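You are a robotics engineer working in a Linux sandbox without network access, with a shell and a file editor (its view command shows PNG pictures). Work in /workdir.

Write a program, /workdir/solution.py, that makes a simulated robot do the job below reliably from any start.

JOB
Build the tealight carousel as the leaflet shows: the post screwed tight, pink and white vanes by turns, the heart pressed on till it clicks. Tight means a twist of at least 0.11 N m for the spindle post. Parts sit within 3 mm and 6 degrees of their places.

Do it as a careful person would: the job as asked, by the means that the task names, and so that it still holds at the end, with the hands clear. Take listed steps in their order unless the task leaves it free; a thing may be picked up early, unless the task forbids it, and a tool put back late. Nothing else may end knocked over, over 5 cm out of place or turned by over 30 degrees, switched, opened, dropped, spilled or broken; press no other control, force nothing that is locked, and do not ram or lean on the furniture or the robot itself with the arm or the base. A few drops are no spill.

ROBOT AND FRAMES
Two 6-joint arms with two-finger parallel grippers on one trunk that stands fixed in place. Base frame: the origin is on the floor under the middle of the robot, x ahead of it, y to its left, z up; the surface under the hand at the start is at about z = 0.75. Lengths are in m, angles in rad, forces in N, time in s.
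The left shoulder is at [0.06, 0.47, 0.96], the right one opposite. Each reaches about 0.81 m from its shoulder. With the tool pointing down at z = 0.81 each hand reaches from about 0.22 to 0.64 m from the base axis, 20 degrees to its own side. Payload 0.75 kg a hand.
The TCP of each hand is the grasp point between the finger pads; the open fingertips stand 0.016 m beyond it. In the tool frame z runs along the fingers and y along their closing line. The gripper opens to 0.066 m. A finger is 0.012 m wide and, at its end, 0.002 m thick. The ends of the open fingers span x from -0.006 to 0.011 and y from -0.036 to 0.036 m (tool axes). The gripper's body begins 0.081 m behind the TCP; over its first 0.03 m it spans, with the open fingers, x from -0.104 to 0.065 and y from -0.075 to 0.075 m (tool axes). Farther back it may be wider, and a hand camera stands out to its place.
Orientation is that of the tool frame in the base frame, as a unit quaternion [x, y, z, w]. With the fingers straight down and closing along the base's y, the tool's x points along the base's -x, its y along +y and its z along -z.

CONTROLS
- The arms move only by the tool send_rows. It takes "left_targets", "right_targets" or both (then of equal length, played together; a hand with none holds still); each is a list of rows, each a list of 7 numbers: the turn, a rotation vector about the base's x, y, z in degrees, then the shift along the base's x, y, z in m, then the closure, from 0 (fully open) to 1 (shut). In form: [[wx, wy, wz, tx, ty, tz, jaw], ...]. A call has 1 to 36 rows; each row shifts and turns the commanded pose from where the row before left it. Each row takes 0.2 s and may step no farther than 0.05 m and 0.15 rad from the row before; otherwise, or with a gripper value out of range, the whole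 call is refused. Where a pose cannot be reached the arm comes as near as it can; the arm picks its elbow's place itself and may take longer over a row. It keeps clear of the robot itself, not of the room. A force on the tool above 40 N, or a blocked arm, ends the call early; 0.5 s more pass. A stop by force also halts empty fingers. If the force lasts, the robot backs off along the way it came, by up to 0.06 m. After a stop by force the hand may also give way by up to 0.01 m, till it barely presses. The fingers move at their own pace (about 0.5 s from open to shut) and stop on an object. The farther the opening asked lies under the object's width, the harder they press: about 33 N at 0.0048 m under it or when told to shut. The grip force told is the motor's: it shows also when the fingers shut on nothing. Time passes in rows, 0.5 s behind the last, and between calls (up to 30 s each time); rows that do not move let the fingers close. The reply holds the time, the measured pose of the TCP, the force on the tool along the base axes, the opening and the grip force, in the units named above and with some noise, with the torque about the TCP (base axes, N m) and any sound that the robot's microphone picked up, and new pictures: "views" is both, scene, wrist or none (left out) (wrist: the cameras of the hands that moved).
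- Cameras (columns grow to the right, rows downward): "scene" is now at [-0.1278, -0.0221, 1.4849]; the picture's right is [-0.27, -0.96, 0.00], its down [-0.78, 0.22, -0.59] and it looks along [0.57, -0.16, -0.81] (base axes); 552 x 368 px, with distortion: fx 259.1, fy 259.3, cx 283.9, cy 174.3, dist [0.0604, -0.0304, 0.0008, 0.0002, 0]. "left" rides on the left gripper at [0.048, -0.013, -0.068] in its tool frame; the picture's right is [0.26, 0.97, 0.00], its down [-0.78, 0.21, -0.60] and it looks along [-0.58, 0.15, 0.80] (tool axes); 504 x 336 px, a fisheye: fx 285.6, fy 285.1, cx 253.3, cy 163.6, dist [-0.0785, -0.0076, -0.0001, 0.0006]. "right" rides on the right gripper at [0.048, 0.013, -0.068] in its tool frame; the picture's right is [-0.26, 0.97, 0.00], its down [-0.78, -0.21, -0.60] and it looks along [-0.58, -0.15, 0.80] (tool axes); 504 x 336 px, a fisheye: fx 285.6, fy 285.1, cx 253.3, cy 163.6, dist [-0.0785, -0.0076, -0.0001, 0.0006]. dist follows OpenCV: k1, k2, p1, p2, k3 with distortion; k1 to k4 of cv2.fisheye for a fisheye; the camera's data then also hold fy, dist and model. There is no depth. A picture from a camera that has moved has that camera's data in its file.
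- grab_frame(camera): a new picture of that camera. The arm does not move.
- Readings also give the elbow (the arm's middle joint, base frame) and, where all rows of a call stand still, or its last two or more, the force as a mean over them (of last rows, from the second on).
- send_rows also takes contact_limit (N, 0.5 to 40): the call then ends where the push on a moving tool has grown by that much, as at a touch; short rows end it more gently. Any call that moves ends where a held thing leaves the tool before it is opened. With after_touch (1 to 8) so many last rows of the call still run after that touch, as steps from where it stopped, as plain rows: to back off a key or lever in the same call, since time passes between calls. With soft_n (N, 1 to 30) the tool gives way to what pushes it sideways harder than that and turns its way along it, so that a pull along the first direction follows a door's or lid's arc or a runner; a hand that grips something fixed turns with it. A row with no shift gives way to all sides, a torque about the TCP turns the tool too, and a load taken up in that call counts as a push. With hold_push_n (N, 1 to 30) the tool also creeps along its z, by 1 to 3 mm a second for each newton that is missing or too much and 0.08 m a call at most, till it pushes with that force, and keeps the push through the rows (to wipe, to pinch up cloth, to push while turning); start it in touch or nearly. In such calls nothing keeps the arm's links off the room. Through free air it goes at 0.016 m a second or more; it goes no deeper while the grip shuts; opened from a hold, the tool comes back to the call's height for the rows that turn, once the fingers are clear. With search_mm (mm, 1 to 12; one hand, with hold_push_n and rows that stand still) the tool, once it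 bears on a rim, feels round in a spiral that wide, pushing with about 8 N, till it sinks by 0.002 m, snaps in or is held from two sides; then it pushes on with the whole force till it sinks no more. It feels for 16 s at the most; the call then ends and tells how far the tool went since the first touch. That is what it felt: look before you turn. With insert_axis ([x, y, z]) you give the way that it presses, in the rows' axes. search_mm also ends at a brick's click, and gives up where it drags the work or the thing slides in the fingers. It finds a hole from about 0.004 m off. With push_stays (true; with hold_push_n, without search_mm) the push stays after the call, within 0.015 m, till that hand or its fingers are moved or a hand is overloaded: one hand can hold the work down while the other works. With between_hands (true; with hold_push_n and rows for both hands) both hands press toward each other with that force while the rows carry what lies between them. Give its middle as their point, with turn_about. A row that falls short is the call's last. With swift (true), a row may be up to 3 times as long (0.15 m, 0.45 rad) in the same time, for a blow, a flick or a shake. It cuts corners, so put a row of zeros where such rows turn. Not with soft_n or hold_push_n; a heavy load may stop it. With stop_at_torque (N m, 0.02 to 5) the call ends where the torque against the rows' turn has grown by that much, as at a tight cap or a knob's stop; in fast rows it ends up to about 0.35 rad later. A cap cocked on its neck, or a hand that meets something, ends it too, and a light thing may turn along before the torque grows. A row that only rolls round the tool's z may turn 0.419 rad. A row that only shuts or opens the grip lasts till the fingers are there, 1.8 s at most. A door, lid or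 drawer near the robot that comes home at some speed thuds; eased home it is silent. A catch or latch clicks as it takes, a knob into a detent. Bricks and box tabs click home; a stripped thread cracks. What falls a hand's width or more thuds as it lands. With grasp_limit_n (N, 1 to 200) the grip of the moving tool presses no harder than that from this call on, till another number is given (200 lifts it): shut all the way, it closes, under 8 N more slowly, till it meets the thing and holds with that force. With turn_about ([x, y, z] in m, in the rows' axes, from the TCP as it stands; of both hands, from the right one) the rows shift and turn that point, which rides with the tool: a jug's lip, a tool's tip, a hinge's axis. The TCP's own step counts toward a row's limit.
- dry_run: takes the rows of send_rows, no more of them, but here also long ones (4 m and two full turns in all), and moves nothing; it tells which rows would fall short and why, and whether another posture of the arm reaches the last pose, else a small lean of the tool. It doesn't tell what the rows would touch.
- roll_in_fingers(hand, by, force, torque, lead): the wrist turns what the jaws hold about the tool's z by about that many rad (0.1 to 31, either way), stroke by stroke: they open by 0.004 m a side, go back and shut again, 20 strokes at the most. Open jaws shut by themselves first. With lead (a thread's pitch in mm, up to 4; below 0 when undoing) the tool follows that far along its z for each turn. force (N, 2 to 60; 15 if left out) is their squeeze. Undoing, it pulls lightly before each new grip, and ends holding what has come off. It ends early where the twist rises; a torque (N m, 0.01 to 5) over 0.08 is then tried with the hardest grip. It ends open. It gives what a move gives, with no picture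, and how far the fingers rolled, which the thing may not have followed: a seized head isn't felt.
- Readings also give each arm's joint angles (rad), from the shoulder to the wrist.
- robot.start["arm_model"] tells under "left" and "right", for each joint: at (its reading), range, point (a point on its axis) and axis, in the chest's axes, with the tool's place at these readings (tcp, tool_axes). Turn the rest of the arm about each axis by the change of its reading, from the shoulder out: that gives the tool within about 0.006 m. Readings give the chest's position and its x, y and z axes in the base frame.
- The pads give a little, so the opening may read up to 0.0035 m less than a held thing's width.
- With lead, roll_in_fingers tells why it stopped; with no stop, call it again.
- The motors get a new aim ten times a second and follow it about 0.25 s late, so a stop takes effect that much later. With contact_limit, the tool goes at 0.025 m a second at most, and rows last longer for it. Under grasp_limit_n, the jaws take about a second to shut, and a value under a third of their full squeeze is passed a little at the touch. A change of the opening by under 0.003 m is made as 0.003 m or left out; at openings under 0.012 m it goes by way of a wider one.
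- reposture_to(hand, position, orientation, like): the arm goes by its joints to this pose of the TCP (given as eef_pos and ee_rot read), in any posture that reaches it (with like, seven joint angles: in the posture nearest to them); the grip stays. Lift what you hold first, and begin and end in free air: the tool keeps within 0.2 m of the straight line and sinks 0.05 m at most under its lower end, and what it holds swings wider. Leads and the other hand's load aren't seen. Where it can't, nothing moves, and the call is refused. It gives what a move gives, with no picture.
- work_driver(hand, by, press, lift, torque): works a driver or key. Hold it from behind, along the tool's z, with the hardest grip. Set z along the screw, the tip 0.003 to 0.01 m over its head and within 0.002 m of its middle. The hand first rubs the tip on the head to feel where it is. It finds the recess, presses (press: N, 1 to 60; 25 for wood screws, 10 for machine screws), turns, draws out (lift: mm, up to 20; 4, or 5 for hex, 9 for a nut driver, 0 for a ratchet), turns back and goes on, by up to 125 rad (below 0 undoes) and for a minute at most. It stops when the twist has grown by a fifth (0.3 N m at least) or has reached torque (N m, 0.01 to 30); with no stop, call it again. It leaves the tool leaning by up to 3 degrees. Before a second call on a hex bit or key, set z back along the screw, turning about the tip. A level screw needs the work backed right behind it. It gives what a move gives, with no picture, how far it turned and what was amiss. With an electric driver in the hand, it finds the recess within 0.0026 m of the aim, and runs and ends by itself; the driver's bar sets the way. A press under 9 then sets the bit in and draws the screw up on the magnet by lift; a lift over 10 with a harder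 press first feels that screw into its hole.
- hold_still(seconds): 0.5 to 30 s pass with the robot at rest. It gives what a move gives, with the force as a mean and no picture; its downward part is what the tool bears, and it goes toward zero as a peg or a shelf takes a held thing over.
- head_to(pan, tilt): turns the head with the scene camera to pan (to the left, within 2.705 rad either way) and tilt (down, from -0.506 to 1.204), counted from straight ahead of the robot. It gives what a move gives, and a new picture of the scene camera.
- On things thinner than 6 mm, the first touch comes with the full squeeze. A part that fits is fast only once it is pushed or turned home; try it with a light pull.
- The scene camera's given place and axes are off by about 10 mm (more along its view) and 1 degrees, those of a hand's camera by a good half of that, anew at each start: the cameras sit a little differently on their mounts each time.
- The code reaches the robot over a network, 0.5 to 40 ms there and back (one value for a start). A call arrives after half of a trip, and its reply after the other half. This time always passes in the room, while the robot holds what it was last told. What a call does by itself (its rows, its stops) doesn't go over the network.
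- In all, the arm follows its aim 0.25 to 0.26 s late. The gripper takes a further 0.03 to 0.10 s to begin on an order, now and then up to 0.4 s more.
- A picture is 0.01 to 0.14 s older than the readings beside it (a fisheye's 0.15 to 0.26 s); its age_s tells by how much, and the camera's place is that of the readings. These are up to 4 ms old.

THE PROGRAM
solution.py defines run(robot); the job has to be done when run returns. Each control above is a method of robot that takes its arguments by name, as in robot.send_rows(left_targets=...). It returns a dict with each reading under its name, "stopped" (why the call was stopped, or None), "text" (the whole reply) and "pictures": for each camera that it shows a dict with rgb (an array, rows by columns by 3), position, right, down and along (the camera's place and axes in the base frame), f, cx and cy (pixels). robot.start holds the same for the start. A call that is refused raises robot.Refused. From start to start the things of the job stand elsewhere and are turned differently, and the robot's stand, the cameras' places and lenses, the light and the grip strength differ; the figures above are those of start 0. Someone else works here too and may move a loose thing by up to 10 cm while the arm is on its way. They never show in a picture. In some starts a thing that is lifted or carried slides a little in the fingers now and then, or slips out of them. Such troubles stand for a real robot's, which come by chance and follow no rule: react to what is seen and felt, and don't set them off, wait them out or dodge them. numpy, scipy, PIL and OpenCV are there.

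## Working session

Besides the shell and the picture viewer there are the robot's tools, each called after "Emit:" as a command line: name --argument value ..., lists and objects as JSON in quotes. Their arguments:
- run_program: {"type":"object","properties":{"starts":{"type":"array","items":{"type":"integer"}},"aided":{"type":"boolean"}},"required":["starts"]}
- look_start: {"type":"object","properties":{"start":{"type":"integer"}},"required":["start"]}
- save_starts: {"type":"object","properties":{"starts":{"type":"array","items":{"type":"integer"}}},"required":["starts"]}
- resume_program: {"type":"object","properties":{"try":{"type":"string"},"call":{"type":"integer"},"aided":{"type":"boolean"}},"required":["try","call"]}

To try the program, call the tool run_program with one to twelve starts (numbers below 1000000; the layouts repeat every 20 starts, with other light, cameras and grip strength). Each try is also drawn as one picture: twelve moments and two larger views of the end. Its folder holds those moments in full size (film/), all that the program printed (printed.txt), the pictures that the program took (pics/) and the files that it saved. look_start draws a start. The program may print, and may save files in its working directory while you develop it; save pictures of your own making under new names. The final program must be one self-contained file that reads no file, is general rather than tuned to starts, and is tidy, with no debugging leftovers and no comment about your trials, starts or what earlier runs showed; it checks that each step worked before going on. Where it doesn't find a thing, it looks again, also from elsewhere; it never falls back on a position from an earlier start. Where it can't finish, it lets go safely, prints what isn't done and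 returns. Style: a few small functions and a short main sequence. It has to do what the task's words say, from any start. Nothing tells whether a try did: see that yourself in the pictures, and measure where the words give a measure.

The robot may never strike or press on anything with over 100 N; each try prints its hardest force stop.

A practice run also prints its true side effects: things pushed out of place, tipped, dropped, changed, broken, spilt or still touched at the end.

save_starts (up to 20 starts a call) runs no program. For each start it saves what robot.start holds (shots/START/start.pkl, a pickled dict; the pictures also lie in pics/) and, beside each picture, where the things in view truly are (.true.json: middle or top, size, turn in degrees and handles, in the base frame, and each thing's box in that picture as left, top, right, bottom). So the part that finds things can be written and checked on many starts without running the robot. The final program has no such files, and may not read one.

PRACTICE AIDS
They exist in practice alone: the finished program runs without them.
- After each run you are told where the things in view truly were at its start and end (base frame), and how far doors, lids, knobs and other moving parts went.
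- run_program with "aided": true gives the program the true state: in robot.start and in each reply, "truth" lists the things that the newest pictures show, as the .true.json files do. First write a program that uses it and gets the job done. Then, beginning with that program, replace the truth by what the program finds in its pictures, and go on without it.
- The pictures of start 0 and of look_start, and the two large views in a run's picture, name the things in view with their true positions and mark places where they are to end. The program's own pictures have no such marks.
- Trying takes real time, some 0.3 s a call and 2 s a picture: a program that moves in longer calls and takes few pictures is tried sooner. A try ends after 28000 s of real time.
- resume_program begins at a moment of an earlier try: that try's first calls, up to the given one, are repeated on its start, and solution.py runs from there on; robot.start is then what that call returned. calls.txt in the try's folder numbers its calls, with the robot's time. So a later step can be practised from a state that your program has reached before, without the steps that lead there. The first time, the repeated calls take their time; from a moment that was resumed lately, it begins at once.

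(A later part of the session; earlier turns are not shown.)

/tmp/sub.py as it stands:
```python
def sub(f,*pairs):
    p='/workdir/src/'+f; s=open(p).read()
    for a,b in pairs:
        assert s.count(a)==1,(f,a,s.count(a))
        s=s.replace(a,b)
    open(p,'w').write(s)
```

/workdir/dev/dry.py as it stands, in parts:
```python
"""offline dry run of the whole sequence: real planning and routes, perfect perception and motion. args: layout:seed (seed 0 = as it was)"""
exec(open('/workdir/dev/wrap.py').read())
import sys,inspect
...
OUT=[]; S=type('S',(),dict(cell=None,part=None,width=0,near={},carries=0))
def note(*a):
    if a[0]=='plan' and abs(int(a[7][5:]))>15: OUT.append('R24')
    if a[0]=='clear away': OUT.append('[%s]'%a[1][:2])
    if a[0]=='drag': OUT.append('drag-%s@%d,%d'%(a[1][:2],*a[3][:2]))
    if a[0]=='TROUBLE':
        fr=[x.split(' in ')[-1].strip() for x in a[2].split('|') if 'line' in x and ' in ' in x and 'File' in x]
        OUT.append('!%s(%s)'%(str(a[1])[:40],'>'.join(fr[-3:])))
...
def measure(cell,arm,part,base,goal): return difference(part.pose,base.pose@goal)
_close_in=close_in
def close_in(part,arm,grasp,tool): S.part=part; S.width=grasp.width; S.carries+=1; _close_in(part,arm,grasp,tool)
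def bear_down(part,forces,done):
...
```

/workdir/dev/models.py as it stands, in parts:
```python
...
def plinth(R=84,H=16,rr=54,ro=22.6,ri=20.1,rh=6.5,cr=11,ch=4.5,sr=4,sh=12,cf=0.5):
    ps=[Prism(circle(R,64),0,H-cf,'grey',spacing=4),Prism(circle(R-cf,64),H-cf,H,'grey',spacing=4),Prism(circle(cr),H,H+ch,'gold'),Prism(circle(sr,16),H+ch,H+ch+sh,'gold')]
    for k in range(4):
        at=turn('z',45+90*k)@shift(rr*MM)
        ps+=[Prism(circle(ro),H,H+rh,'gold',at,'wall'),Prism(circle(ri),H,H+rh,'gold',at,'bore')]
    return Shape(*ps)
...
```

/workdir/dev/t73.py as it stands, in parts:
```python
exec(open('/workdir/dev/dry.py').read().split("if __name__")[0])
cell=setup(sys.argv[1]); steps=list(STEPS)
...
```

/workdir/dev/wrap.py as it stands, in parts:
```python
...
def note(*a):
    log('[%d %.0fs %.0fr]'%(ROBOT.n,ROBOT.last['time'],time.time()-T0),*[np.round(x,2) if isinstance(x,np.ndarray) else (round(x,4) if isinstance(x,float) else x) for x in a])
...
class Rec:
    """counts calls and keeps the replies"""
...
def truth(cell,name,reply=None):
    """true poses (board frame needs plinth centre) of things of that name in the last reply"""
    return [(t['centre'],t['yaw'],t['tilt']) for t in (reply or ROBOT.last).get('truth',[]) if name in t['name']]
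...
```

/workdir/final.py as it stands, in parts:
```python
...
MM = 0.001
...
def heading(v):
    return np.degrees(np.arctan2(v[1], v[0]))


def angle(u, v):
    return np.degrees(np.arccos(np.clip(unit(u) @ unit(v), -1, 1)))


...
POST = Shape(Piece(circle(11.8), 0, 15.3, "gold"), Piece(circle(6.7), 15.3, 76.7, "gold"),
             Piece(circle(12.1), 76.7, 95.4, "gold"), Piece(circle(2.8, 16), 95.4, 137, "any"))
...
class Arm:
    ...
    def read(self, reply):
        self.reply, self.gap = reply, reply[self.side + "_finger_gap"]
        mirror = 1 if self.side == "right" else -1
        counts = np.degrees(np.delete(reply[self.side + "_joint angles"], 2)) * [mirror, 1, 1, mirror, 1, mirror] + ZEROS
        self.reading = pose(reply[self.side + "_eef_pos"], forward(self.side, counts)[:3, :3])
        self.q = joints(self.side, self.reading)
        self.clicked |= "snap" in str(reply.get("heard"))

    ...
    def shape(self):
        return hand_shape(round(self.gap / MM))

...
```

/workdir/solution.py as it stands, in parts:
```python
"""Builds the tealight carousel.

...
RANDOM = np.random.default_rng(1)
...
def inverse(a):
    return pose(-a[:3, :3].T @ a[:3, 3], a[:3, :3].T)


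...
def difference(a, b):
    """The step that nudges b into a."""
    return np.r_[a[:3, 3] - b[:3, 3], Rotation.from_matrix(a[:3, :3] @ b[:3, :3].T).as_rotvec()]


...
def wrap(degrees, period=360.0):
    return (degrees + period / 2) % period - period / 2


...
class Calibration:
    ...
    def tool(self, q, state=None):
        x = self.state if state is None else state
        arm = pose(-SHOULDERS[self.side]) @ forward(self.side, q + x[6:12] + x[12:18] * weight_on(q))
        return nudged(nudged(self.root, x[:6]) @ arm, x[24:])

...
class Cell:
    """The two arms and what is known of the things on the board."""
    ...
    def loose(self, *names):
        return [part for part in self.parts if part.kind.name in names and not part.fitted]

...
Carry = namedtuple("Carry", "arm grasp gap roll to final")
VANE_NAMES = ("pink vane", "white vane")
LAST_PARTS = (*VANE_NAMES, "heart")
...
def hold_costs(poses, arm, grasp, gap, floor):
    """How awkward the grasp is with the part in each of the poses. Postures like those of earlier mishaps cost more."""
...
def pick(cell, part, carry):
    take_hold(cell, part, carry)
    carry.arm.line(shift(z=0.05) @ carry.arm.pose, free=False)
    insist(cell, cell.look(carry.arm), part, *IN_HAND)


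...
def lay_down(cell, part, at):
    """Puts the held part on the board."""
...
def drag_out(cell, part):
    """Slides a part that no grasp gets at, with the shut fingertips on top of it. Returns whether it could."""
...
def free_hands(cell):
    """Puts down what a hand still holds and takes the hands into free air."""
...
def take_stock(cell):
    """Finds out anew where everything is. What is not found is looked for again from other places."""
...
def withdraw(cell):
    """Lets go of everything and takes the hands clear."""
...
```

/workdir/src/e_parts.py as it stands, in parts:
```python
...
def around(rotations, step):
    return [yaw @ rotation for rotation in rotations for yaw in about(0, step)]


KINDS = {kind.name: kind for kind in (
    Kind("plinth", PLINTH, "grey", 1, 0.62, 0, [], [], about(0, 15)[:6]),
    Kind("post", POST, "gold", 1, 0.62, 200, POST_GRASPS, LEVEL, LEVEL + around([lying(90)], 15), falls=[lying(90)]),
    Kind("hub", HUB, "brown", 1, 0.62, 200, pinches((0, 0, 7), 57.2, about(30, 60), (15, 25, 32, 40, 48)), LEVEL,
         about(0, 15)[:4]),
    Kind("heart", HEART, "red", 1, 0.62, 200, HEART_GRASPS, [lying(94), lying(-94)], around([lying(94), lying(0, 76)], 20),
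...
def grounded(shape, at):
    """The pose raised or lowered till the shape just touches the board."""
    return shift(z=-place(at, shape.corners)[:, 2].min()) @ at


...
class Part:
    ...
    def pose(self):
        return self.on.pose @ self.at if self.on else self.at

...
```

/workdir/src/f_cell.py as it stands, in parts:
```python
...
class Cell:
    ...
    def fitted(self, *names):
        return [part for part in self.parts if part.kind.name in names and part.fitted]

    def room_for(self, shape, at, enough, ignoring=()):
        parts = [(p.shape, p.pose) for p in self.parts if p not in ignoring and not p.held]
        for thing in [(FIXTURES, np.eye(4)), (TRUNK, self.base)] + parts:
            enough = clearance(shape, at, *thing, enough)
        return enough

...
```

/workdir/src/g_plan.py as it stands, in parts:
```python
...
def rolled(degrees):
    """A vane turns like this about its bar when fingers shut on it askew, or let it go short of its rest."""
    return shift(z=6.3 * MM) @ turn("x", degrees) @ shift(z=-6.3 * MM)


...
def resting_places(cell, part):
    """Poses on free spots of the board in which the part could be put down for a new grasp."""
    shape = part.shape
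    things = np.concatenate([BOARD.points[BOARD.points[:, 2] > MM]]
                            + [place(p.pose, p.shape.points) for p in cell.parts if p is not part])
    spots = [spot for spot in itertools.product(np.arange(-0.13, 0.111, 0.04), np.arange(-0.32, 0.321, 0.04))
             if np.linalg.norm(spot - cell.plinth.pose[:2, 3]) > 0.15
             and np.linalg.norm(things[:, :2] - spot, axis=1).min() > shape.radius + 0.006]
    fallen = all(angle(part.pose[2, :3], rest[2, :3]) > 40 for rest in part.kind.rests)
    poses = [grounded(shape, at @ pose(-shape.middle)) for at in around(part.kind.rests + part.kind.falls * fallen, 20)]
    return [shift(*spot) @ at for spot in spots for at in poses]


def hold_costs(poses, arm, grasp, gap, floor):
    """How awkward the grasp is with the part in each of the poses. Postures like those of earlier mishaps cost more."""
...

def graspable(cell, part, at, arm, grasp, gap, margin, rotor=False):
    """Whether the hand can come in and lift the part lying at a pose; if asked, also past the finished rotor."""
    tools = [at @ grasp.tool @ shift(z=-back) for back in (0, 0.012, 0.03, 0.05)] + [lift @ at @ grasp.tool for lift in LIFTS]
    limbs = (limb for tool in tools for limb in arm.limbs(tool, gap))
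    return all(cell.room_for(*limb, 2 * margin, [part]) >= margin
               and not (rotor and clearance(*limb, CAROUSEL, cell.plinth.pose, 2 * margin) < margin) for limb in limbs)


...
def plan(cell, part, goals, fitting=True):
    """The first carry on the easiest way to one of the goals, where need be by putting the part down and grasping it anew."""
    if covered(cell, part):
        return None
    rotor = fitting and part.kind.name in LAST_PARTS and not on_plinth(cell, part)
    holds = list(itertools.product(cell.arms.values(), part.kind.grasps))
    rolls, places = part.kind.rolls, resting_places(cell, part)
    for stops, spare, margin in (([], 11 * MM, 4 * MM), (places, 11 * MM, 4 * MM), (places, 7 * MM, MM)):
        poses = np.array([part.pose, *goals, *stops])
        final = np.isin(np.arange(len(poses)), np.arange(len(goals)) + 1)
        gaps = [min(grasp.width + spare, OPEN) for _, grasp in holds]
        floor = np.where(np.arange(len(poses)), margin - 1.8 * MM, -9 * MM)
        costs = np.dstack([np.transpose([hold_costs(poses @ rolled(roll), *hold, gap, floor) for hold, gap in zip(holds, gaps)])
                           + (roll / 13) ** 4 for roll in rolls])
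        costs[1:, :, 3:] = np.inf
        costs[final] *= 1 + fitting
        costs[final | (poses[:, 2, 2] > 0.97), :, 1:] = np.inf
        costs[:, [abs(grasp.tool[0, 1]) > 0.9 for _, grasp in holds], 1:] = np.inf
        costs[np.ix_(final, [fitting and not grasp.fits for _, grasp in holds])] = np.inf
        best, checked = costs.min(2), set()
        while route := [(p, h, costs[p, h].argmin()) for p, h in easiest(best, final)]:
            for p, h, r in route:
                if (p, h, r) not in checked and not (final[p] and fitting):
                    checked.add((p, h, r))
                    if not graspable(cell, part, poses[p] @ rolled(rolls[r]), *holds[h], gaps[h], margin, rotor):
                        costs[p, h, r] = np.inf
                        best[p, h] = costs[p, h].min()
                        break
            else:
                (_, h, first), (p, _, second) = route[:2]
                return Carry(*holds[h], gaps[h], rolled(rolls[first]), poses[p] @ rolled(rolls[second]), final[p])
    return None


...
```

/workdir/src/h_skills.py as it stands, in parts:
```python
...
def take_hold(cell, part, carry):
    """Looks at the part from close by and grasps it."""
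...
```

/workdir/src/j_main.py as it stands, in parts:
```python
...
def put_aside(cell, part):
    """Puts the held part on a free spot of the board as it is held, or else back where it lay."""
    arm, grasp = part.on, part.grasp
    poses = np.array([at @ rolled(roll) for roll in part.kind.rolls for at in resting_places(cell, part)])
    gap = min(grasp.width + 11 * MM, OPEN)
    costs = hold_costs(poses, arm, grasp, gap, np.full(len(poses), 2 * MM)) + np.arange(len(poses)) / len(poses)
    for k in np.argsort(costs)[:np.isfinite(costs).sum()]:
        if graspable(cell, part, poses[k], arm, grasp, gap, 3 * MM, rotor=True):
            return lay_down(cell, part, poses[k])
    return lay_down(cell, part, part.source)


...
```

```bash
cd /workdir; cat /tmp/sub.py; cat dev/wrap.py; cat src/d_arm.py
```

```text
def sub(f,*pairs):
    p='/workdir/src/'+f; s=open(p).read()
    for a,b in pairs:
        assert s.count(a)==1,(f,a,s.count(a))
        s=s.replace(a,b)
    open(p,'w').write(s)
exec(open('/workdir/dev/lib.py').read())
T0=time.time()
def log(*a): print(*a,file=open('log.txt','a'))
ROBOT=None
def note(*a):
    log('[%d %.0fs %.0fr]'%(ROBOT.n,ROBOT.last['time'],time.time()-T0),*[np.round(x,2) if isinstance(x,np.ndarray) else (round(x,4) if isinstance(x,float) else x) for x in a])
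NS=[0]
import traceback
def show(cell,views,part,found,shape):
    NS[0]+=1; os.makedirs('fits',exist_ok=True); d=difference(found.pose,part.pose)
    note('   fit %03d'%NS[0],part.kind.name,'sup %.2f n %d'%(found.support,found.count),d[:3]*1000,np.degrees(d[3:]).round(1),'sd',np.sqrt(np.diag(found.doubt))[:3]*1000)
    scr=[(BOARD,np.eye(4))]+[(p.shape,p.pose) for p in cell.parts if p is not part]
    if views: pickle.dump(([(v.key,v.pose,[(round(s.gapmm),a) for s,a in v.screens if hasattr(s,'gapmm')]) for v in views],part.kind.name,part.pose,found.pose,[(p.kind.name,p.pose) for p in cell.parts if p is not part]),open('fits/%03d.pkl'%NS[0],'wb'))
    if views: cv2.imwrite('fits/%03d.jpg'%NS[0],np.hstack([draw(v,[(shape,found.pose)],3,(480,400),scr) for v in sorted(views,key=lambda v:np.linalg.norm(v.pose[:3,3]-part.middle)*(len(views)>4))[:4]]))
class Rec:
    """counts calls and keeps the replies"""
    def __init__(s,robot,n=0):
        global ROBOT; ROBOT=s
        s.r=robot; s.start=robot.start; s.Refused=robot.Refused; s.n=n; s.last=robot.start; s.truth={}
    def __getattr__(s,k):
        if k.startswith('__'): raise AttributeError(k)
        f=getattr(s.r,k)
        def g(*a,**kw):
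            s.n+=1; r=f(*a,**kw)
            if 'time' in r: s.last=r
            if k=='send_rows': pickle.dump((s.n,kw,{x:y for x,y in r.items() if x not in('pictures','text')}),open('calls.pkl','ab'))
            if r.get('stopped'): note('STOPPED',r['stopped'])
            for key in r:
                if 'heard' in key and r[key]: note('SOUND',key,r[key])
            return r
        return g
def checkpoint(cell,name=''):
    A={h:({k:v for k,v in a.__dict__.items() if k not in('robot','calibration','reply')},a.calibration.__dict__) for h,a in cell.arms.items()}
    P=[(p.kind.name,p.at,p.on and (p.on.side if p.held else cell.parts.index(p.on)),p.fitted,p.grasp) for p in cell.parts]
    P=[x[:4]+(x[4] and tuple(x[4]),) for x in P]
    pickle.dump((ROBOT.n,inverse(cell.base),A,P),open('ck_%d.pkl'%ROBOT.n,'wb')); note('CHECKPOINT',name)
def restore(robot,path):
    n,board,A,P=pickle.load(open(path,'rb')); cell=Cell.__new__(Cell); cell.robot=Rec(robot,n) if robot else None; cell.base=inverse(board); cell.arms={}
    for h,(a,c) in A.items():
        arm=cell.arms[h]=Arm.__new__(Arm); arm.__dict__.update(a); arm.robot=cell.robot; arm.reply=robot and robot.start
        arm.clicked=False; arm.mishaps=getattr(arm,'mishaps',[])
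        if not hasattr(arm,'stray'): arm.stray=np.zeros(6); arm.unsure=np.pad(arm.unsure,((0,0),(0,1),(0,1)))
        arm.calibration=Calibration.__new__(Calibration); arm.calibration.__dict__.update(c)
    cell.parts=[]
    cell.parts=[Part(KINDS[x[0]],x[1]) for x in P]; cell.plinth=cell.parts[0]
    for p,(k,at,h,f,g) in zip(cell.parts,P): p.on=cell.parts[h] if isinstance(h,int) else cell.arms.get(h); p.fitted=f; p.grasp=g and Grasp(*g)
    return cell
def truth(cell,name,reply=None):
    """true poses (board frame needs plinth centre) of things of that name in the last reply"""
    return [(t['centre'],t['yaw'],t['tilt']) for t in (reply or ROBOT.last).get('truth',[]) if name in t['name']]
def named(cell,name): return [p for p in cell.parts if p.kind.name==name]
def said(arm): return [l for l in arm.reply['text'].split('\n') if not l.startswith(('left_','right_','left joints','right joints','chest','head','time'))]
_hs=hand_shape
def hand_shape(g): s=_hs(g); s.gapmm=g; return s
_vi=View.__init__
def _vi2(self,picture,*a): _vi(self,picture,*a); self.key=(np.round(picture['position'],4).tolist(),int(picture['rgb'].sum()))
View.__init__=_vi2
def load_fit(d,k):
    V,name,prior,found,others=pickle.load(open(d+'/fits/%03d.pkl'%k,'rb')); out=[]; J={f:json.load(open(f)) for f in glob.glob(d+'/pics/*t.json')}
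    for key,at,hands in V:
        for f,j in J.items():
            if np.allclose(j['position'],key[0],atol=2e-4):
                rgb=cv2.imread(f[:-4]+'png')[...,::-1].copy()
                if int(rgb.sum())==key[1]: out.append(View(dict(j,rgb=rgb),at,[(hand_shape(g),a) for g,a in hands])); break
    return out,KINDS[name],prior,found,[(BOARD,np.eye(4))]+[(KINDS[n].shape,a) for n,a in others]


# ---------------------------------------------------------------- the arms

SHOULDERS = {"left": np.array([0.06, 0.47, 0.96]), "right": np.array([0.06, -0.47, 0.96])}
UPPER_ARM, FOREARM, HAND = 0.30594, 0.3, 0.1997
SOFTNESS = np.array([0.24, 0.24, 0.24, 1.05, 0.82, 1.05])  # degrees for each N m
PLAY = np.array([0.32, 0.8, 0.6, 0.28, 0.16, 0.36])  # degrees to either side
WANDER = np.array([0.1, 0.22, 0.36, 0.19, 0.25, 0.19])  # degrees by which the motors' aims stray anew in every long move
ZEROS = np.array([0, 11.24, -11.15, 0, 0, 0])  # degrees at which the joints stand when they read zero
OPEN = 0.066
TIP = np.array([3.4, 0.0, 14.9]) * MM


def aim(azimuth, tilt, roll=0.0):
    """A tool that points down, swung by tilt towards azimuth."""
    return turn("z", azimuth) @ turn("y", 180 - tilt) @ turn("z", roll)


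def forward(side, q):
    return (pose(SHOULDERS[side]) @ turn("z", q[0]) @ turn("y", q[1]) @ shift(z=UPPER_ARM) @ turn("y", q[2]) @ shift(z=FOREARM)
            @ turn("z", q[3]) @ turn("y", q[4]) @ turn("z", q[5]) @ shift(z=HAND))


def joints(side, tool):
    """The joint angles for a tool pose, or for each of many."""
    x, y, z = np.moveaxis(tool[..., :3, 3] - HAND * tool[..., :3, 2] - SHOULDERS[side], -1, 0)
    elbow = np.arccos(np.clip((x * x + y * y + z * z - UPPER_ARM ** 2 - FOREARM ** 2) / (2 * UPPER_ARM * FOREARM), -1, 1))
    waist = np.arctan2(y, x)
    lean = np.arctan2(np.hypot(x, y), z) - np.arctan2(FOREARM * np.sin(elbow), UPPER_ARM + FOREARM * np.cos(elbow))
    cw, sw, cp, sp = (f(a)[..., None] for a in (waist, lean + elbow) for f in (np.cos, np.sin))
    forth, left, up = np.moveaxis(tool[..., :3, :3], -2, 0)
    ahead, aside = cw * forth + sw * left, cw * left - sw * forth
    across, along = cp * ahead - sp * up, sp * ahead + cp * up
    twist, roll = np.arctan2(aside[..., 2], across[..., 2]), np.arctan2(along[..., 1], -along[..., 0])
    return np.degrees(np.stack([waist, lean, elbow, twist, np.arccos(np.clip(along[..., 2], -1, 1)), roll], -1))


def weight_on(q):
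    """Roughly the torque (N m) with which the arm's own weight turns each joint."""
    s = np.sin(np.radians([q[1], q[1] + q[2], q[3], q[4]]))
    c = np.cos(np.radians([q[1], q[1] + q[2], q[3], q[4]]))
    elbow = 2.47 * s[1] + 0.53 * (s[1] * c[3] + c[1] * c[2] * s[3])
    return np.array([0, 4.07 * s[0] + elbow, elbow, -0.53 * s[1] * s[2] * s[3], 0.53 * (s[1] * c[2] * c[3] + c[1] * s[3]), 0])


class Calibration:
    """Where a tool and its camera truly are on the board, given the readings. Learned from every picture.

    The state holds the errors of the shoulder's place, the joints' zeros and their sag, of the camera's mount,
    and what is left over in the present posture.
    """

    LEFT_OVER = np.diag(spread(0.3, 0.06))

    def __init__(self, side, base, mount):
        self.side, self.root, self.mount = side, base @ pose(SHOULDERS[side]), mount
        self.state, self.pictures = np.zeros(30), 0
        self.doubt = np.diag(np.r_[np.diag(spread((20, 20, 4), (0.4, 0.4, 2))), np.square([0.1, 1.5, 1.5, 3, 3, 4]),
                                   np.square([0.01, 0.15, 0.22, 0.75, 0.75, 0.01]), np.diag(spread(7, 0.9)), self.LEFT_OVER])

    def tool(self, q, state=None):
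        x = self.state if state is None else state
        arm = pose(-SHOULDERS[self.side]) @ forward(self.side, q + x[6:12] + x[12:18] * weight_on(q))
        return nudged(nudged(self.root, x[:6]) @ arm, x[24:])

    def lens(self, state=None):
        return nudged(self.mount, (self.state if state is None else state)[18:24])

    def rough_joints(self, tools):
        to_base = pose(SHOULDERS[self.side]) @ inverse(nudged(self.root, self.state[:6]))
        return joints(self.side, to_base @ tools) - self.state[6:12]

    def joints(self, tool):
        q = self.rough_joints(nudged(tool, -self.state[24:]))
        return q - self.state[12:18] * weight_on(q - self.state[12:18] * weight_on(q))

    def forget(self, degrees):
        kept = np.r_[np.ones(24), np.full(6, np.exp(-degrees / 40))]
        self.state, self.doubt = self.state * kept, self.doubt * np.outer(kept, kept)
        self.doubt[24:, 24:] += np.diag(self.LEFT_OVER) * (1 - kept[-1] ** 2)

    def loosen(self):
        """Allows for the board having been pushed a little."""
        self.doubt[:6, :6] += spread((3, 3, 0), (0, 0, 0.5))
        self.pictures = min(self.pictures, 2)

    def expected(self, camera):
        """How the state moves what a camera at camera(state) sees, and the covariance of that."""
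        at = camera(self.state)
        slopes = np.array([difference(at @ inverse(camera(self.state + 1e-5 * axis)), np.eye(4)) for axis in np.eye(30)]).T / 1e-5
        return slopes, slopes @ self.doubt @ slopes.T

    def learn(self, view, shape, camera, reaches, at=np.eye(4)):
        """Corrects the state by a known shape; camera(state) is the camera's pose in that shape's frame."""
        view.pose = camera(self.state)
        slopes, expected = self.expected(camera)
        found = fit([view], shape, at, expected, reaches)
        if found.support > 0.3 and found.count > 40:
            gain = self.doubt @ slopes.T @ np.linalg.inv(expected)
            self.state = self.state + gain @ difference(found.pose, np.eye(4))
            self.doubt = self.doubt - gain @ (expected - found.doubt) @ gain.T
        view.pose = camera(self.state)
        return found


def sag(q):
    """How far (degrees) the arm's weight pulls each joint off its command."""
    return weight_on(q) * SOFTNESS


def best_shift(cost):
    """The shift of up to about 2 cm with the least cost, found on ever finer grids."""
    best = np.zeros(3)
    for size in (2.5 * MM, 0.8 * MM, 0.2 * MM, 0.05 * MM):
        trials = best + size * np.mgrid[-6:7, -6:7, -6:7].reshape(3, -1).T
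        best = trials[np.argmin(cost(trials))]
    return best


class Arm:
    """One arm. A joint follows its command only once that has crossed the joint's play, so each move leads by that much."""

    def __init__(self, robot, side, base):
        self.robot, self.side, self.jaw, self.clicked, self.mishaps = robot, side, 0.0, False, []
        self.read(robot.start)
        self.command = forward(side, self.q - sag(self.q))
        self.widths, self.stray = PLAY, np.zeros(6)
        self.unsure = np.array([np.diag([0.5, 0.2 * width, 0]) ** 2 for width in PLAY])
        self.calibration = Calibration(side, base, inverse(self.reading) @ camera_of(robot.start["pictures"][side]))
        self.shoulder = self.calibration.root[:3, 3]

    def read(self, reply):
        self.reply, self.gap = reply, reply[self.side + "_finger_gap"]
        mirror = 1 if self.side == "right" else -1
        counts = np.degrees(np.delete(reply[self.side + "_joint angles"], 2)) * [mirror, 1, 1, mirror, 1, mirror] + ZEROS
        self.reading = pose(reply[self.side + "_eef_pos"], forward(self.side, counts)[:3, :3])
        self.q = joints(self.side, self.reading)
        self.clicked |= "snap" in str(reply.get("heard"))

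    @property
    def pose(self):
        return self.calibration.tool(self.q)

    @property
    def eye(self):
        return (self.pose @ self.calibration.lens())[:3, 3]

    @property
    def shape(self):
        return hand_shape(round(self.gap / MM))

    def limbs(self, tool, gap):
        """The hand and the forearm at a tool pose."""
        q = self.calibration.rough_joints(tool) + self.calibration.state[6:12]
        shoulder = nudged(self.calibration.root, self.calibration.state[:6])
        elbow = shoulder @ turn("z", q[0]) @ turn("y", q[1]) @ shift(z=UPPER_ARM) @ turn("y", q[2])
        return [(hand_shape(round(gap / MM)), tool), (FOREARM_SHAPE, elbow)]

    def play(self, q):
        return self.widths * [1, 0.2 + weight_on(q)[1] / 6, 1, 1, 1, 1]

    def send(self, commands, **options):
        """Plays commanded poses as rows. Returns whether the robot took them as they were."""
        start, rows, plain = self.q, [], True
        for command in commands:
            step = difference(command, self.command)
            count = int(max(np.linalg.norm(step[:3]) / 0.048, np.linalg.norm(step[3:]) / 0.145)) + 1
            rows += [[*np.degrees(step[3:] / count).round(6).tolist(), *(step[:3] / count).tolist(), self.jaw]] * count
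            self.command = command
        while rows and plain:
            self.read(self.robot.send_rows(**{self.side + "_targets": rows[:36]}, **options))
            stopped, rows = self.reply["stopped"], rows[36:]
            plain = not (stopped or "hold_push_n" in options or any("out of reach" in key for key in self.reply))
        moved = np.linalg.norm(self.q - start)
        self.unsure[:, 0, 0] += min(moved, 60) / 1200
        self.calibration.forget(moved)
        if not plain:
            self.relax()
        if stopped and "hold_push_n" not in options:
            raise Trouble("the %s arm was %s" % (self.side, stopped))
        return plain

    def relax(self):
        """Sets the command anew, such that the arm rests where it is."""
        self.command, self.stray = forward(self.side, self.q - sag(self.q)), np.zeros(6)
        q0 = self.q  # dev
        self.read(self.robot.reposture_to(hand=self.side, position=self.command[:3, 3].tolist(),
                                          like=list(self.reply[self.side + "_joint angles"]),
                                          orientation=Rotation.from_matrix(self.command[:3, :3]).as_quat().tolist()))
        self.unsure[:, 0, 0] += 0.1
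        note("    relax", self.q - q0, difference(forward(self.side, self.q), forward(self.side, q0))[:3] * 1000, np.array(self.reply[self.side + "_ft_force"]))  # dev

    def correct(self, ways, misses):
        """Joints that were pushed show where the command truly stands, how wide their play is and how their aim has strayed."""
        slopes = np.c_[np.abs(ways), -ways, np.abs(ways)]
        spreads = np.einsum("jab,jb->ja", self.unsure, slopes)
        gains = spreads / ((slopes * spreads).sum(1) + 0.05 ** 2)[:, None]
        self.unsure -= gains[:, :, None] * spreads[:, None]
        self.command = forward(self.side, joints(self.side, self.command) + (gains[:, 0] + gains[:, 2]) * misses)
        self.widths, self.stray = np.clip(self.widths + gains[:, 1] * misses, 0.1, 1.25 * PLAY), self.stray + gains[:, 2] * misses

    def swing(self, path, free=True, rest=True):
        """Runs through joint angles and rests in the middle of the play. Only a free move teaches the arm its play."""
        self.command, self.stray = forward(self.side, joints(self.side, self.command) - self.stray), np.zeros(6)
        self.unsure[:, 2], self.unsure[:, :, 2], self.unsure[:, 2, 2] = 0, 0, WANDER ** 2
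        last, commands = self.q, []
        for goal in path:
            stride = difference(forward(self.side, goal), forward(self.side, last))
            count = int(max(np.linalg.norm(stride[:3]) / 0.035, np.linalg.norm(stride[3:]) / 0.12,
                            np.abs(goal - last).max() / 12)) + 1
            ways = np.sign(goal - last) * (np.abs(goal - last) > 0.12)
            commands += [q - sag(q) + ways * self.play(q) for q in np.linspace(last, goal, count + 1)[1:]]
            last = goal
        commands += ([commands[-1]] * 2 + [last - sag(last)]) * rest
        if self.send([forward(self.side, q) for q in commands]) and free:
            self.correct(ways, self.q - last)

    def line(self, goal, free=True, pace=0.008):
        """Takes the tool along a straight line."""
        start = self.pose
        step = difference(goal, start)
        count = int(max(np.linalg.norm(step[:3]) / pace, np.linalg.norm(step[3:]) / 0.06)) + 1
        self.swing([self.calibration.joints(nudged(start, step * k / count)) for k in range(1, count + 1)], free)

    def slide(self, offset, point=TIP, free=True, pace=0.003):
        """Shifts a point of the tool by a few mm. The command does not turn, which keeps the motors' aim steadier."""
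        q, command, commands, play = self.q, self.command, [], self.play(self.q)
        start = place(self.calibration.tool(q), point)
        count = int(np.linalg.norm(offset) / pace) + 1
        for k in range(1, count + 1):
            here = place(self.calibration.tool(q), point)
            lever = self.lever(q, point)
            slack = joints(self.side, command) + sag(q) - q
            rates = np.array([joints(self.side, pose(MM * axis) @ command) + sag(q) - q - slack for axis in np.eye(3)]) / MM

            def moves(shifts):
                pull = slack + shifts @ rates
                return pull - np.clip(pull, -play, play)

            def tension(shifts):
                return (((slack + shifts @ rates) / play) ** 4).sum(-1)

            wanted = start + np.multiply(offset, k / count) - here
            step = best_shift(lambda s: ((moves(s) @ lever - wanted) ** 2).sum(-1) / MM ** 2 + 0.02 * (moves(s) ** 2).sum(-1)
                              + 1e-4 * tension(s))
            command, moved = pose(step) @ command, moves(step)
            q, slack = q + moved, slack + step @ rates - moved
            commands.append(command)
        ways, before = np.sign(moved) * (np.abs(moved) > 0.005), self.q
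        self.unsure[:, 2, 2] += (0.4 * WANDER) ** 2
        if self.send(commands + [command] * 2 + [pose(best_shift(tension)) @ command]) and free:
            self.correct(np.where(np.abs(self.q - q) > 0.12, np.sign(self.q - before), ways), self.q - q)

    def trim(self, goal, point, within, tries=6):
        """Brings a point of the tool to within so many mm (level, upright) of where the goal pose has it."""
        for _ in range(tries):
            miss = place(goal, point) - place(self.pose, point)
            note("      trim", miss * 1000, np.array(self.reply[self.side + "_ft_force"]))  # dev
            if np.hypot(*miss[:2]) < within[0] * MM and abs(miss[2]) < within[1] * MM:
                return True
            self.slide(miss, point) if np.linalg.norm(miss) < 5 * MM else self.line(goal)
        return False

    def lever(self, q, point):
        """How far each joint moves a point of the tool for each degree."""
        here = place(self.calibration.tool(q), point)
        return np.array([place(self.calibration.tool(q + axis / 100), point) - here for axis in np.eye(6)]) * 100

    def press(self, q, point, newtons):
        """Presses straight down with a point of the tool, by leading each joint as far as its share of the load bends it."""
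        torques = np.degrees(self.lever(q, point) @ -UP) * newtons
        self.send([forward(self.side, q - sag(q) + SOFTNESS * torques + np.tanh(3 * torques) * self.play(q))] * 3)

    def feel(self, point):
        """Bears down on a rim and feels round for the hole."""
        self.press(self.q, point, 2)
        self.send([self.command] * 3, hold_push_n=3, insert_axis=[0, 0, -1], search_mm=3)
        note("    feel", said(self)[:2], np.array(self.reply[self.side + "_ft_force"]))  # dev

    def grip(self, gap, force=200):
        self.jaw = float(np.clip(1 - gap / OPEN, 0, 1))
        for _ in range(3):
            self.send([self.command], grasp_limit_n=force)
            if gap or self.reply[self.side + "_gripper_force"] > 0.6 * min(force, 20):
                break
```

```bash
cd /workdir; cat /tmp/d1.txt /tmp/d2.txt | grep -v ':[01] ' | cut -c1-250; pkill -f dev/dry.py
cat > /tmp/e1.py <<'EOF'
exec(open('/tmp/sub.py').read())
sub('g_plan.py',
('''    spots = [spot for spot in itertools.product(np.arange(-0.13, 0.111, 0.04), np.arange(-0.32, 0.321, 0.04))
             if np.linalg.norm(spot - cell.plinth.pose[:2, 3]) > 0.15
             and np.linalg.norm(things[:, :2] - spot, axis=1).min() > shape.radius + 0.006]
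    fallen = all(angle(part.pose[2, :3], rest[2, :3]) > 40 for rest in part.kind.rests)
    poses = [grounded(shape, at @ pose(-shape.middle)) for at in around(part.kind.rests + part.kind.falls * fallen, 20)]
''','''    fallen = all(angle(part.pose[2, :3], rest[2, :3]) > 40 for rest in part.kind.rests)
    poses = [grounded(shape, at @ pose(-shape.middle)) for at in around(part.kind.rests + part.kind.falls * fallen, 20)]
    room = shape.radius / (2 if shape is POST and not fallen else 1) + 6 * MM
    spots = [spot for spot in itertools.product(np.arange(-0.13, 0.111, 0.04), np.arange(-0.32, 0.321, 0.04))
             if np.linalg.norm(spot - cell.plinth.pose[:2, 3]) > 0.15 and np.linalg.norm(things[:, :2] - spot, axis=1).min() > room]
'''),
('''def graspable(cell, part, at, arm, grasp, gap, margin, rotor=False):
    """Whether the hand can come in and lift the part lying at a pose; if asked, also past the finished rotor."""''',
'''def graspable(cell, ignoring, at, arm, grasp, gap, margin, rotor):
    """Whether the hand can come in and lift a part lying at a pose; if asked, also past the finished rotor."""'''),
('''cell.room_for(*limb, 2 * margin, [part]) >= margin''','''cell.room_for(*limb, 2 * margin, ignoring) >= margin'''),
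('''    rolls, places = part.kind.rolls, resting_places(cell, part)
    for stops, spare, margin in (([], 11 * MM, 4 * MM), (places, 11 * MM, 4 * MM), (places, 7 * MM, MM)):
''','''    places, built = resting_places(cell, part), [cell.plinth, *cell.fitted(*KINDS)]
    for stops, spare, margin, skew in (([], 11 * MM, 4 * MM, 12), (places, 11 * MM, 4 * MM, 12), (places, 7 * MM, MM, 24)):
        rolls = [roll for roll in part.kind.rolls if abs(roll) <= skew]
'''),
('''                if (p, h, r) not in checked and not (final[p] and fitting):
                    checked.add((p, h, r))
                    if not graspable(cell, part, poses[p] @ rolled(rolls[r]), *holds[h], gaps[h], margin, rotor):
''','''                if (p, h, r) not in checked and not (final[p] and rotor):
                    checked.add((p, h, r))
                    ignoring = [part, *built] if final[p] and fitting else [part]
                    if not graspable(cell, ignoring, poses[p] @ rolled(rolls[r]), *holds[h], gaps[h], margin, rotor):
'''))
sub('j_main.py',('graspable(cell, part, poses[k]','graspable(cell, [part], poses[k]'))
EOF
python /tmp/e1.py; grep -n "graspable" src/*.py dev/*.py | cut -c1-150; awk 'length>130 && !/# dev/ {print FILENAME": "FNR}' src/*.py
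```

```text
0:2 ok 18 35s R24x2 
1:2 ok 20 31s R24 
2:2 ok 19 28s R24 
src/g_plan.py:43:def graspable(cell, ignoring, at, arm, grasp, gap, margin, rotor):
src/g_plan.py:83:                    if not graspable(cell, ignoring, poses[p] @ rolled(rolls[r]), *holds[h], gaps[h], margin, rotor):
src/j_main.py:12:        if graspable(cell, [part], poses[k], arm, grasp, gap, 3 * MM, rotor=True):
src/g_plan.py: 29
```

```bash
cd /workdir; cat > /tmp/e2.py <<'EOF'
exec(open('/tmp/sub.py').read())
sub('g_plan.py',
('''             if np.linalg.norm(spot - cell.plinth.pose[:2, 3]) > 0.15 and np.linalg.norm(things[:, :2] - spot, axis=1).min() > room]
''','''             if np.linalg.norm(spot - cell.plinth.pose[:2, 3]) > 0.15
             and np.linalg.norm(things[:, :2] - spot, axis=1).min() > room]
'''))
EOF
python /tmp/e2.py
sed -i "s/^    if a\[0\]=='clear away': OUT.append('\[%s\]'%a\[1\]\[:2\])/&/" dev/dry.py
python - <<'EOF'
s=open('/workdir/dev/dry.py').read()
s=s.replace("    if a[0]=='plan' and abs(int(a[7][5:]))>15: OUT.append('R24')\n","")
s=s.replace("_close_in=close_in\n","_take_hold=take_hold\ndef take_hold(cell,part,carry):\n    if abs(heading(carry.roll[1:,1]))>15: OUT.append('R24')\n    _take_hold(cell,part,carry)\n_close_in=close_in\n")
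open('/workdir/dev/dry.py','w').write(s)
EOF
export OMP_NUM_THREADS=1
nohup python dev/dry.py $(for s in 0 1 2 3; do for n in 0 1 2 3 4 5 6 7 8 9; do echo -n "$n:$s "; done; done) > /tmp/d1.txt 2>&1 &
nohup python dev/dry.py $(for s in 0 1 2 3; do for n in 10 11 12 13 14 15 16 17 18 19; do echo -n "$n:$s "; done; done) > /tmp/d2.txt 2>&1 &
sleep 400; cat /tmp/d1.txt /tmp/d2.txt | cut -c1-200; cat dev/lib.py | head -20
```

```text
0:0 ok 21 29s R24 
1:0 ok 20 36s R24 
2:0 ok 20 32s R24 
3:0 ok 21 25s  
4:0 ok 18 23s  
5:0 ok 22 29s [wh] [he] 
6:0 ok 21 32s [po] [he] [pi] 
7:0 ok 18 26s  
8:0 ok 20 31s [he] R24 
9:0 ok 20 28s  
0:1 ok 21 42s  
1:1 ok 22 57s drag-pi@98,-70 R24 {'pink v:drag_out/hand-pink v': -5}
10:0 ok 20 30s  
11:0 ok 19 29s  
12:0 ok 18 31s  
13:0 ok 24 35s [wh] 
14:0 ok 20 32s  
15:0 ok 20 27s  
16:0 ok 22 38s [po] [he] 
17:0 ok 21 38s [po] [he] 
18:0 ok 19 29s [he] 
19:0 ok 21 40s  
10:1 ok 20 28s  
import glob,pickle,time,json,os
for _f in sorted(glob.glob('/workdir/src/*.py')): exec(compile(open(_f).read(),_f,'exec'))
exec(open('/workdir/dev/plot.py').read())
np.set_printoptions(precision=3, suppress=True, linewidth=200)
def draw(view, items, scale=3, crop=None, screens=(), centre=None, flip=True, gamma=1.0):
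    im = cv2.resize((255*(view.rgb/255)**gamma).astype(np.uint8)[..., ::-1], None, fx=scale, fy=scale, interpolation=cv2.INTER_CUBIC)
    allp=[]
    for k,(shape, at) in enumerate(items):
        seen = shape.outline((inverse(at) @ view.pose)[:3, 3]); P=place(at, shape.points[seen]); allp.append(view.project(P))
        px = view.project(P[view.shows(P,screens)]) if len(P) else []
        for p in (np.array(px) + 0.5) * scale - 0.5:
            cv2.circle(im, tuple(int(x) for x in (p * 16).round()), 14, [(0,255,0),(0,0,255),(255,0,0),(0,255,255)][k%4 if len(items)<5 else 0], -1, cv2.LINE_AA, 4)
    if crop:
        if not len(allp[0]): allp[0]=view.project(items[0][1][None,:3,3])
        c=(allp[0].min(0)+allp[0].max(0))/2*scale if centre is None else view.project(np.array(centre))*scale
        im=cv2.getRectSubPix(im,crop,(float(c[0]),float(c[1])))
    return np.ascontiguousarray(im[::-1,::-1]) if flip and view.fisheye else im
def cam(p): return pose(p['position'],Rotation.from_matrix(np.c_[p['right'],p['down'],p['along']]).as_matrix())
def rd(r,h): return pose(r[h+'_eef_pos'],Rotation.from_quat(r[h+'_ee_rot']).as_matrix())
```

```bash
cd /workdir; cat > /tmp/test_r24.py <<'EOF'
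exec(open('/workdir/dev/wrap.py').read())
def r24(cell):
    done=0
    for vane in cell.loose(*VANE_NAMES):
        if vane.pose[2,3]>.016: continue
        opts=[]
        for arm in cell.arms.values():
            for g in vane.kind.grasps:
                if abs(g.tool[0,1])>.9: continue
                for roll in (24,-24):
                    gap=g.width+7*MM; at=vane.pose@rolled(roll)
                    c=hold_costs(at[None],arm,g,gap,np.array([-9*MM]))[0]
                    if c<3: opts.append((c+RANDOM.uniform(0,2)-2*g.fits,arm,g,gap,roll))
        for c,arm,g,gap,roll in sorted(opts,key=lambda o:o[0]):
            if graspable(cell,[vane],vane.pose@rolled(roll),arm,g,gap,MM,False):
                note('R24',vane.kind.name,arm.side,[x is g for x in vane.kind.grasps].index(True),roll,'rest',heading(vane.pose[2,[2,1]]))
                src=vane.pose
                try:
                    pick(cell,vane,Carry(arm,g,gap,rolled(roll),src,False))
                    d=difference(vane.at,inverse(g.tool)); note('INHAND',d[:3]*1000,np.degrees(d[3:]),'gap',arm.gap)
                    lay_down(cell,vane,src@rolled(roll/2))
                except Trouble as t:
                    note('TROUBLE',t); free_hands(cell); take_stock(cell); return
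                break
def drags(cell,names):
    for name in names:
        parts=[p for p in cell.loose(name) if p.pose[2,3]<.016]
        if not parts: continue
        p=parts[0]; before=p.middle
        try:
            r=drag_out(cell,p); note('DRAGGED',name,r,(p.middle-before)*1000,truth(cell,name))
        except Trouble as t:
            note('TROUBLE',t); free_hands(cell); take_stock(cell)
def run(robot):
    cell=Cell(Rec(robot)); take_stock(cell); r24(cell); drags(cell,['pink vane','heart','tealight','hub']); withdraw(cell)
EOF
cp /tmp/test_r24.py solution.py
```

```text
(no output)
```

Emit:
run_program --starts '[20,21,22]' --aided true

```text
start 20: the program ran to its end; ended at 718 s after 307 calls; force stops 0; side effects: none; picture: runs/044_start20/film.png
truly, at the start (base frame, m): pink tealight middle [0.386, 0.081, 0.77], turned -117.0 degrees; pink tealight middle [0.346, -0.031, 0.77], turned -105.0 degrees; pink tealight middle [0.318, -0.108, 0.77], turned -34.0 degrees; pink tealight middle [0.305, -0.192, 0.77], turned 0.0 degrees; rotor hub middle [0.543, -0.379, 0.768], turned -10.0 degrees; pink vane middle [0.459, -0.179, 0.77], turned -10.0 degrees; white vane middle [0.552, 0.16, 0.77], turned 55.0 degrees; pink vane middle [0.456, 0.167, 0.78], turned 0.0 degrees; white vane middle [0.515, -0.29, 0.77], turned 7.0 degrees; pink vane middle [0.449, -0.438, 0.766], turned -162.0 degrees; white vane middle [0.501, 0.248, 0.77], turned 149.0 degrees; spindle post middle [0.58, 0.085, 0.828], turned -90.0 degrees; heart finial middle [0.378, -0.389, 0.767], turned -99.0 degrees; carousel kit board middle [0.47, -0.065, 0.764], turned -90.0 degrees; carousel plinth middle [0.49, -0.065, 0.775], turned -90.0 degrees
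truly, at the end (base frame, m): pink tealight middle [0.386, 0.081, 0.77], turned -117.0 degrees; pink tealight middle [0.346, -0.031, 0.77], turned -105.0 degrees; pink tealight middle [0.318, -0.108, 0.77], turned -34.0 degrees; pink tealight middle [0.305, -0.192, 0.77], turned 0.0 degrees; rotor hub middle [0.524, -0.353, 0.768], turned 7.0 degrees; pink vane middle [0.46, -0.188, 0.766], turned -7.0 degrees; white vane middle [0.552, 0.16, 0.77], turned 55.0 degrees; pink vane middle [0.456, 0.167, 0.78], turned 0.0 degrees; white vane middle [0.515, -0.29, 0.77], turned 7.0 degrees; pink vane middle [0.449, -0.438, 0.766], turned -162.0 degrees; white vane middle [0.501, 0.248, 0.77], turned 149.0 degrees; spindle post middle [0.58, 0.085, 0.828], turned -90.0 degrees; heart finial middle [0.349, -0.317, 0.767], turned -15.0 degrees

start 21: the program ran to its end; ended at 772 s after 343 calls; force stops 0; side effects: none; picture: runs/044_start21/film.png
truly, at the start (base frame, m): pink tealight middle [0.353, 0.184, 0.77], turned -138.0 degrees; pink tealight middle [0.387, 0.061, 0.77], turned -32.0 degrees; pink tealight middle [0.375, -0.016, 0.77], turned 121.0 degrees; pink tealight middle [0.335, -0.115, 0.766], turned -76.0 degrees; rotor hub middle [0.394, -0.226, 0.768], turned -92.0 degrees; pink vane middle [0.54, -0.14, 0.77], turned 167.0 degrees; white vane middle [0.508, 0.171, 0.77], turned -157.0 degrees; pink vane middle [0.539, 0.346, 0.77], turned 68.0 degrees; white vane middle [0.506, -0.197, 0.78], turned 0.0 degrees; pink vane middle [0.528, -0.288, 0.766], turned -132.0 degrees; white vane middle [0.431, 0.377, 0.77], turned -156.0 degrees; spindle post middle [0.63, 0.185, 0.828], turned -90.0 degrees; heart finial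 middle [0.665, -0.281, 0.767], turned 36.0 degrees; carousel kit board middle [0.52, 0.035, 0.764], turned -90.0 degrees; carousel plinth middle [0.54, 0.035, 0.775], turned -90.0 degrees
truly, at the end (base frame, m): pink tealight middle [0.353, 0.184, 0.77], turned -138.0 degrees; pink tealight middle [0.388, 0.06, 0.77], turned -32.0 degrees; pink tealight middle [0.375, -0.016, 0.77], turned 121.0 degrees; pink tealight middle [0.335, -0.115, 0.766], turned -76.0 degrees; rotor hub middle [0.407, -0.183, 0.768], turned -91.0 degrees; pink vane middle [0.543, -0.139, 0.77], turned 164.0 degrees; white vane middle [0.51, 0.171, 0.77], turned -158.0 degrees; pink vane middle [0.54, 0.345, 0.77], turned 67.0 degrees; white vane middle [0.506, -0.197, 0.78], turned 0.0 degrees; pink vane middle [0.535, -0.293, 0.77], turned -137.0 degrees; white vane middle [0.431, 0.377, 0.77], turned -156.0 degrees; spindle post middle [0.63, 0.185, 0.828], turned -90.0 degrees; heart finial middle [0.665, -0.281, 0.767], turned 33.0 degrees

start 22: the program ran to its end; ended at 785 s after 314 calls; force stops 0; side effects: none; picture: runs/044_start22/film.png
truly, at the start (base frame, m): pink tealight middle [0.386, 0.167, 0.77], turned 127.0 degrees; pink tealight middle [0.321, 0.097, 0.77], turned 47.0 degrees; pink tealight middle [0.308, -0.006, 0.77], turned -117.0 degrees; pink tealight middle [0.334, -0.153, 0.77], turned 81.0 degrees; rotor hub middle [0.646, -0.256, 0.767], turned 55.0 degrees; pink vane middle [0.448, -0.106, 0.77], turned 151.0 degrees; white vane middle [0.478, 0.155, 0.77], turned 169.0 degrees; pink vane middle [0.417, 0.296, 0.769], turned -169.0 degrees; white vane middle [0.456, -0.197, 0.78], turned 0.0 degrees; pink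 vane middle [0.524, -0.292, 0.77], turned -119.0 degrees; white vane middle [0.554, 0.342, 0.77], turned -139.0 degrees; spindle post middle [0.58, 0.185, 0.828], turned -90.0 degrees; heart finial middle [0.328, -0.07, 0.767], turned -169.0 degrees; carousel kit board middle [0.47, 0.035, 0.764], turned -90.0 degrees; carousel plinth middle [0.49, 0.035, 0.775], turned -90.0 degrees
truly, at the end (base frame, m): pink tealight middle [0.386, 0.167, 0.77], turned 127.0 degrees; pink tealight middle [0.321, 0.097, 0.77], turned 47.0 degrees; pink tealight middle [0.308, -0.006, 0.77], turned -117.0 degrees; pink tealight middle [0.333, -0.153, 0.77], turned 81.0 degrees; rotor hub middle [0.647, -0.255, 0.766], turned 56.0 degrees; pink vane middle [0.448, -0.106, 0.77], turned 151.0 degrees; white vane middle [0.478, 0.155, 0.77], turned 169.0 degrees; pink vane middle [0.42, 0.304, 0.773], turned 179.0 degrees; white vane middle [0.456, -0.197, 0.78], turned 0.0 degrees; pink vane middle [0.524, -0.292, 0.77], turned -119.0 degrees; white vane middle [0.554, 0.342, 0.77], turned -139.0 degrees; spindle post middle [0.58, 0.185, 0.828], turned -90.0 degrees; heart finial middle [0.329, -0.071, 0.767], turned -176.0 degrees
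```

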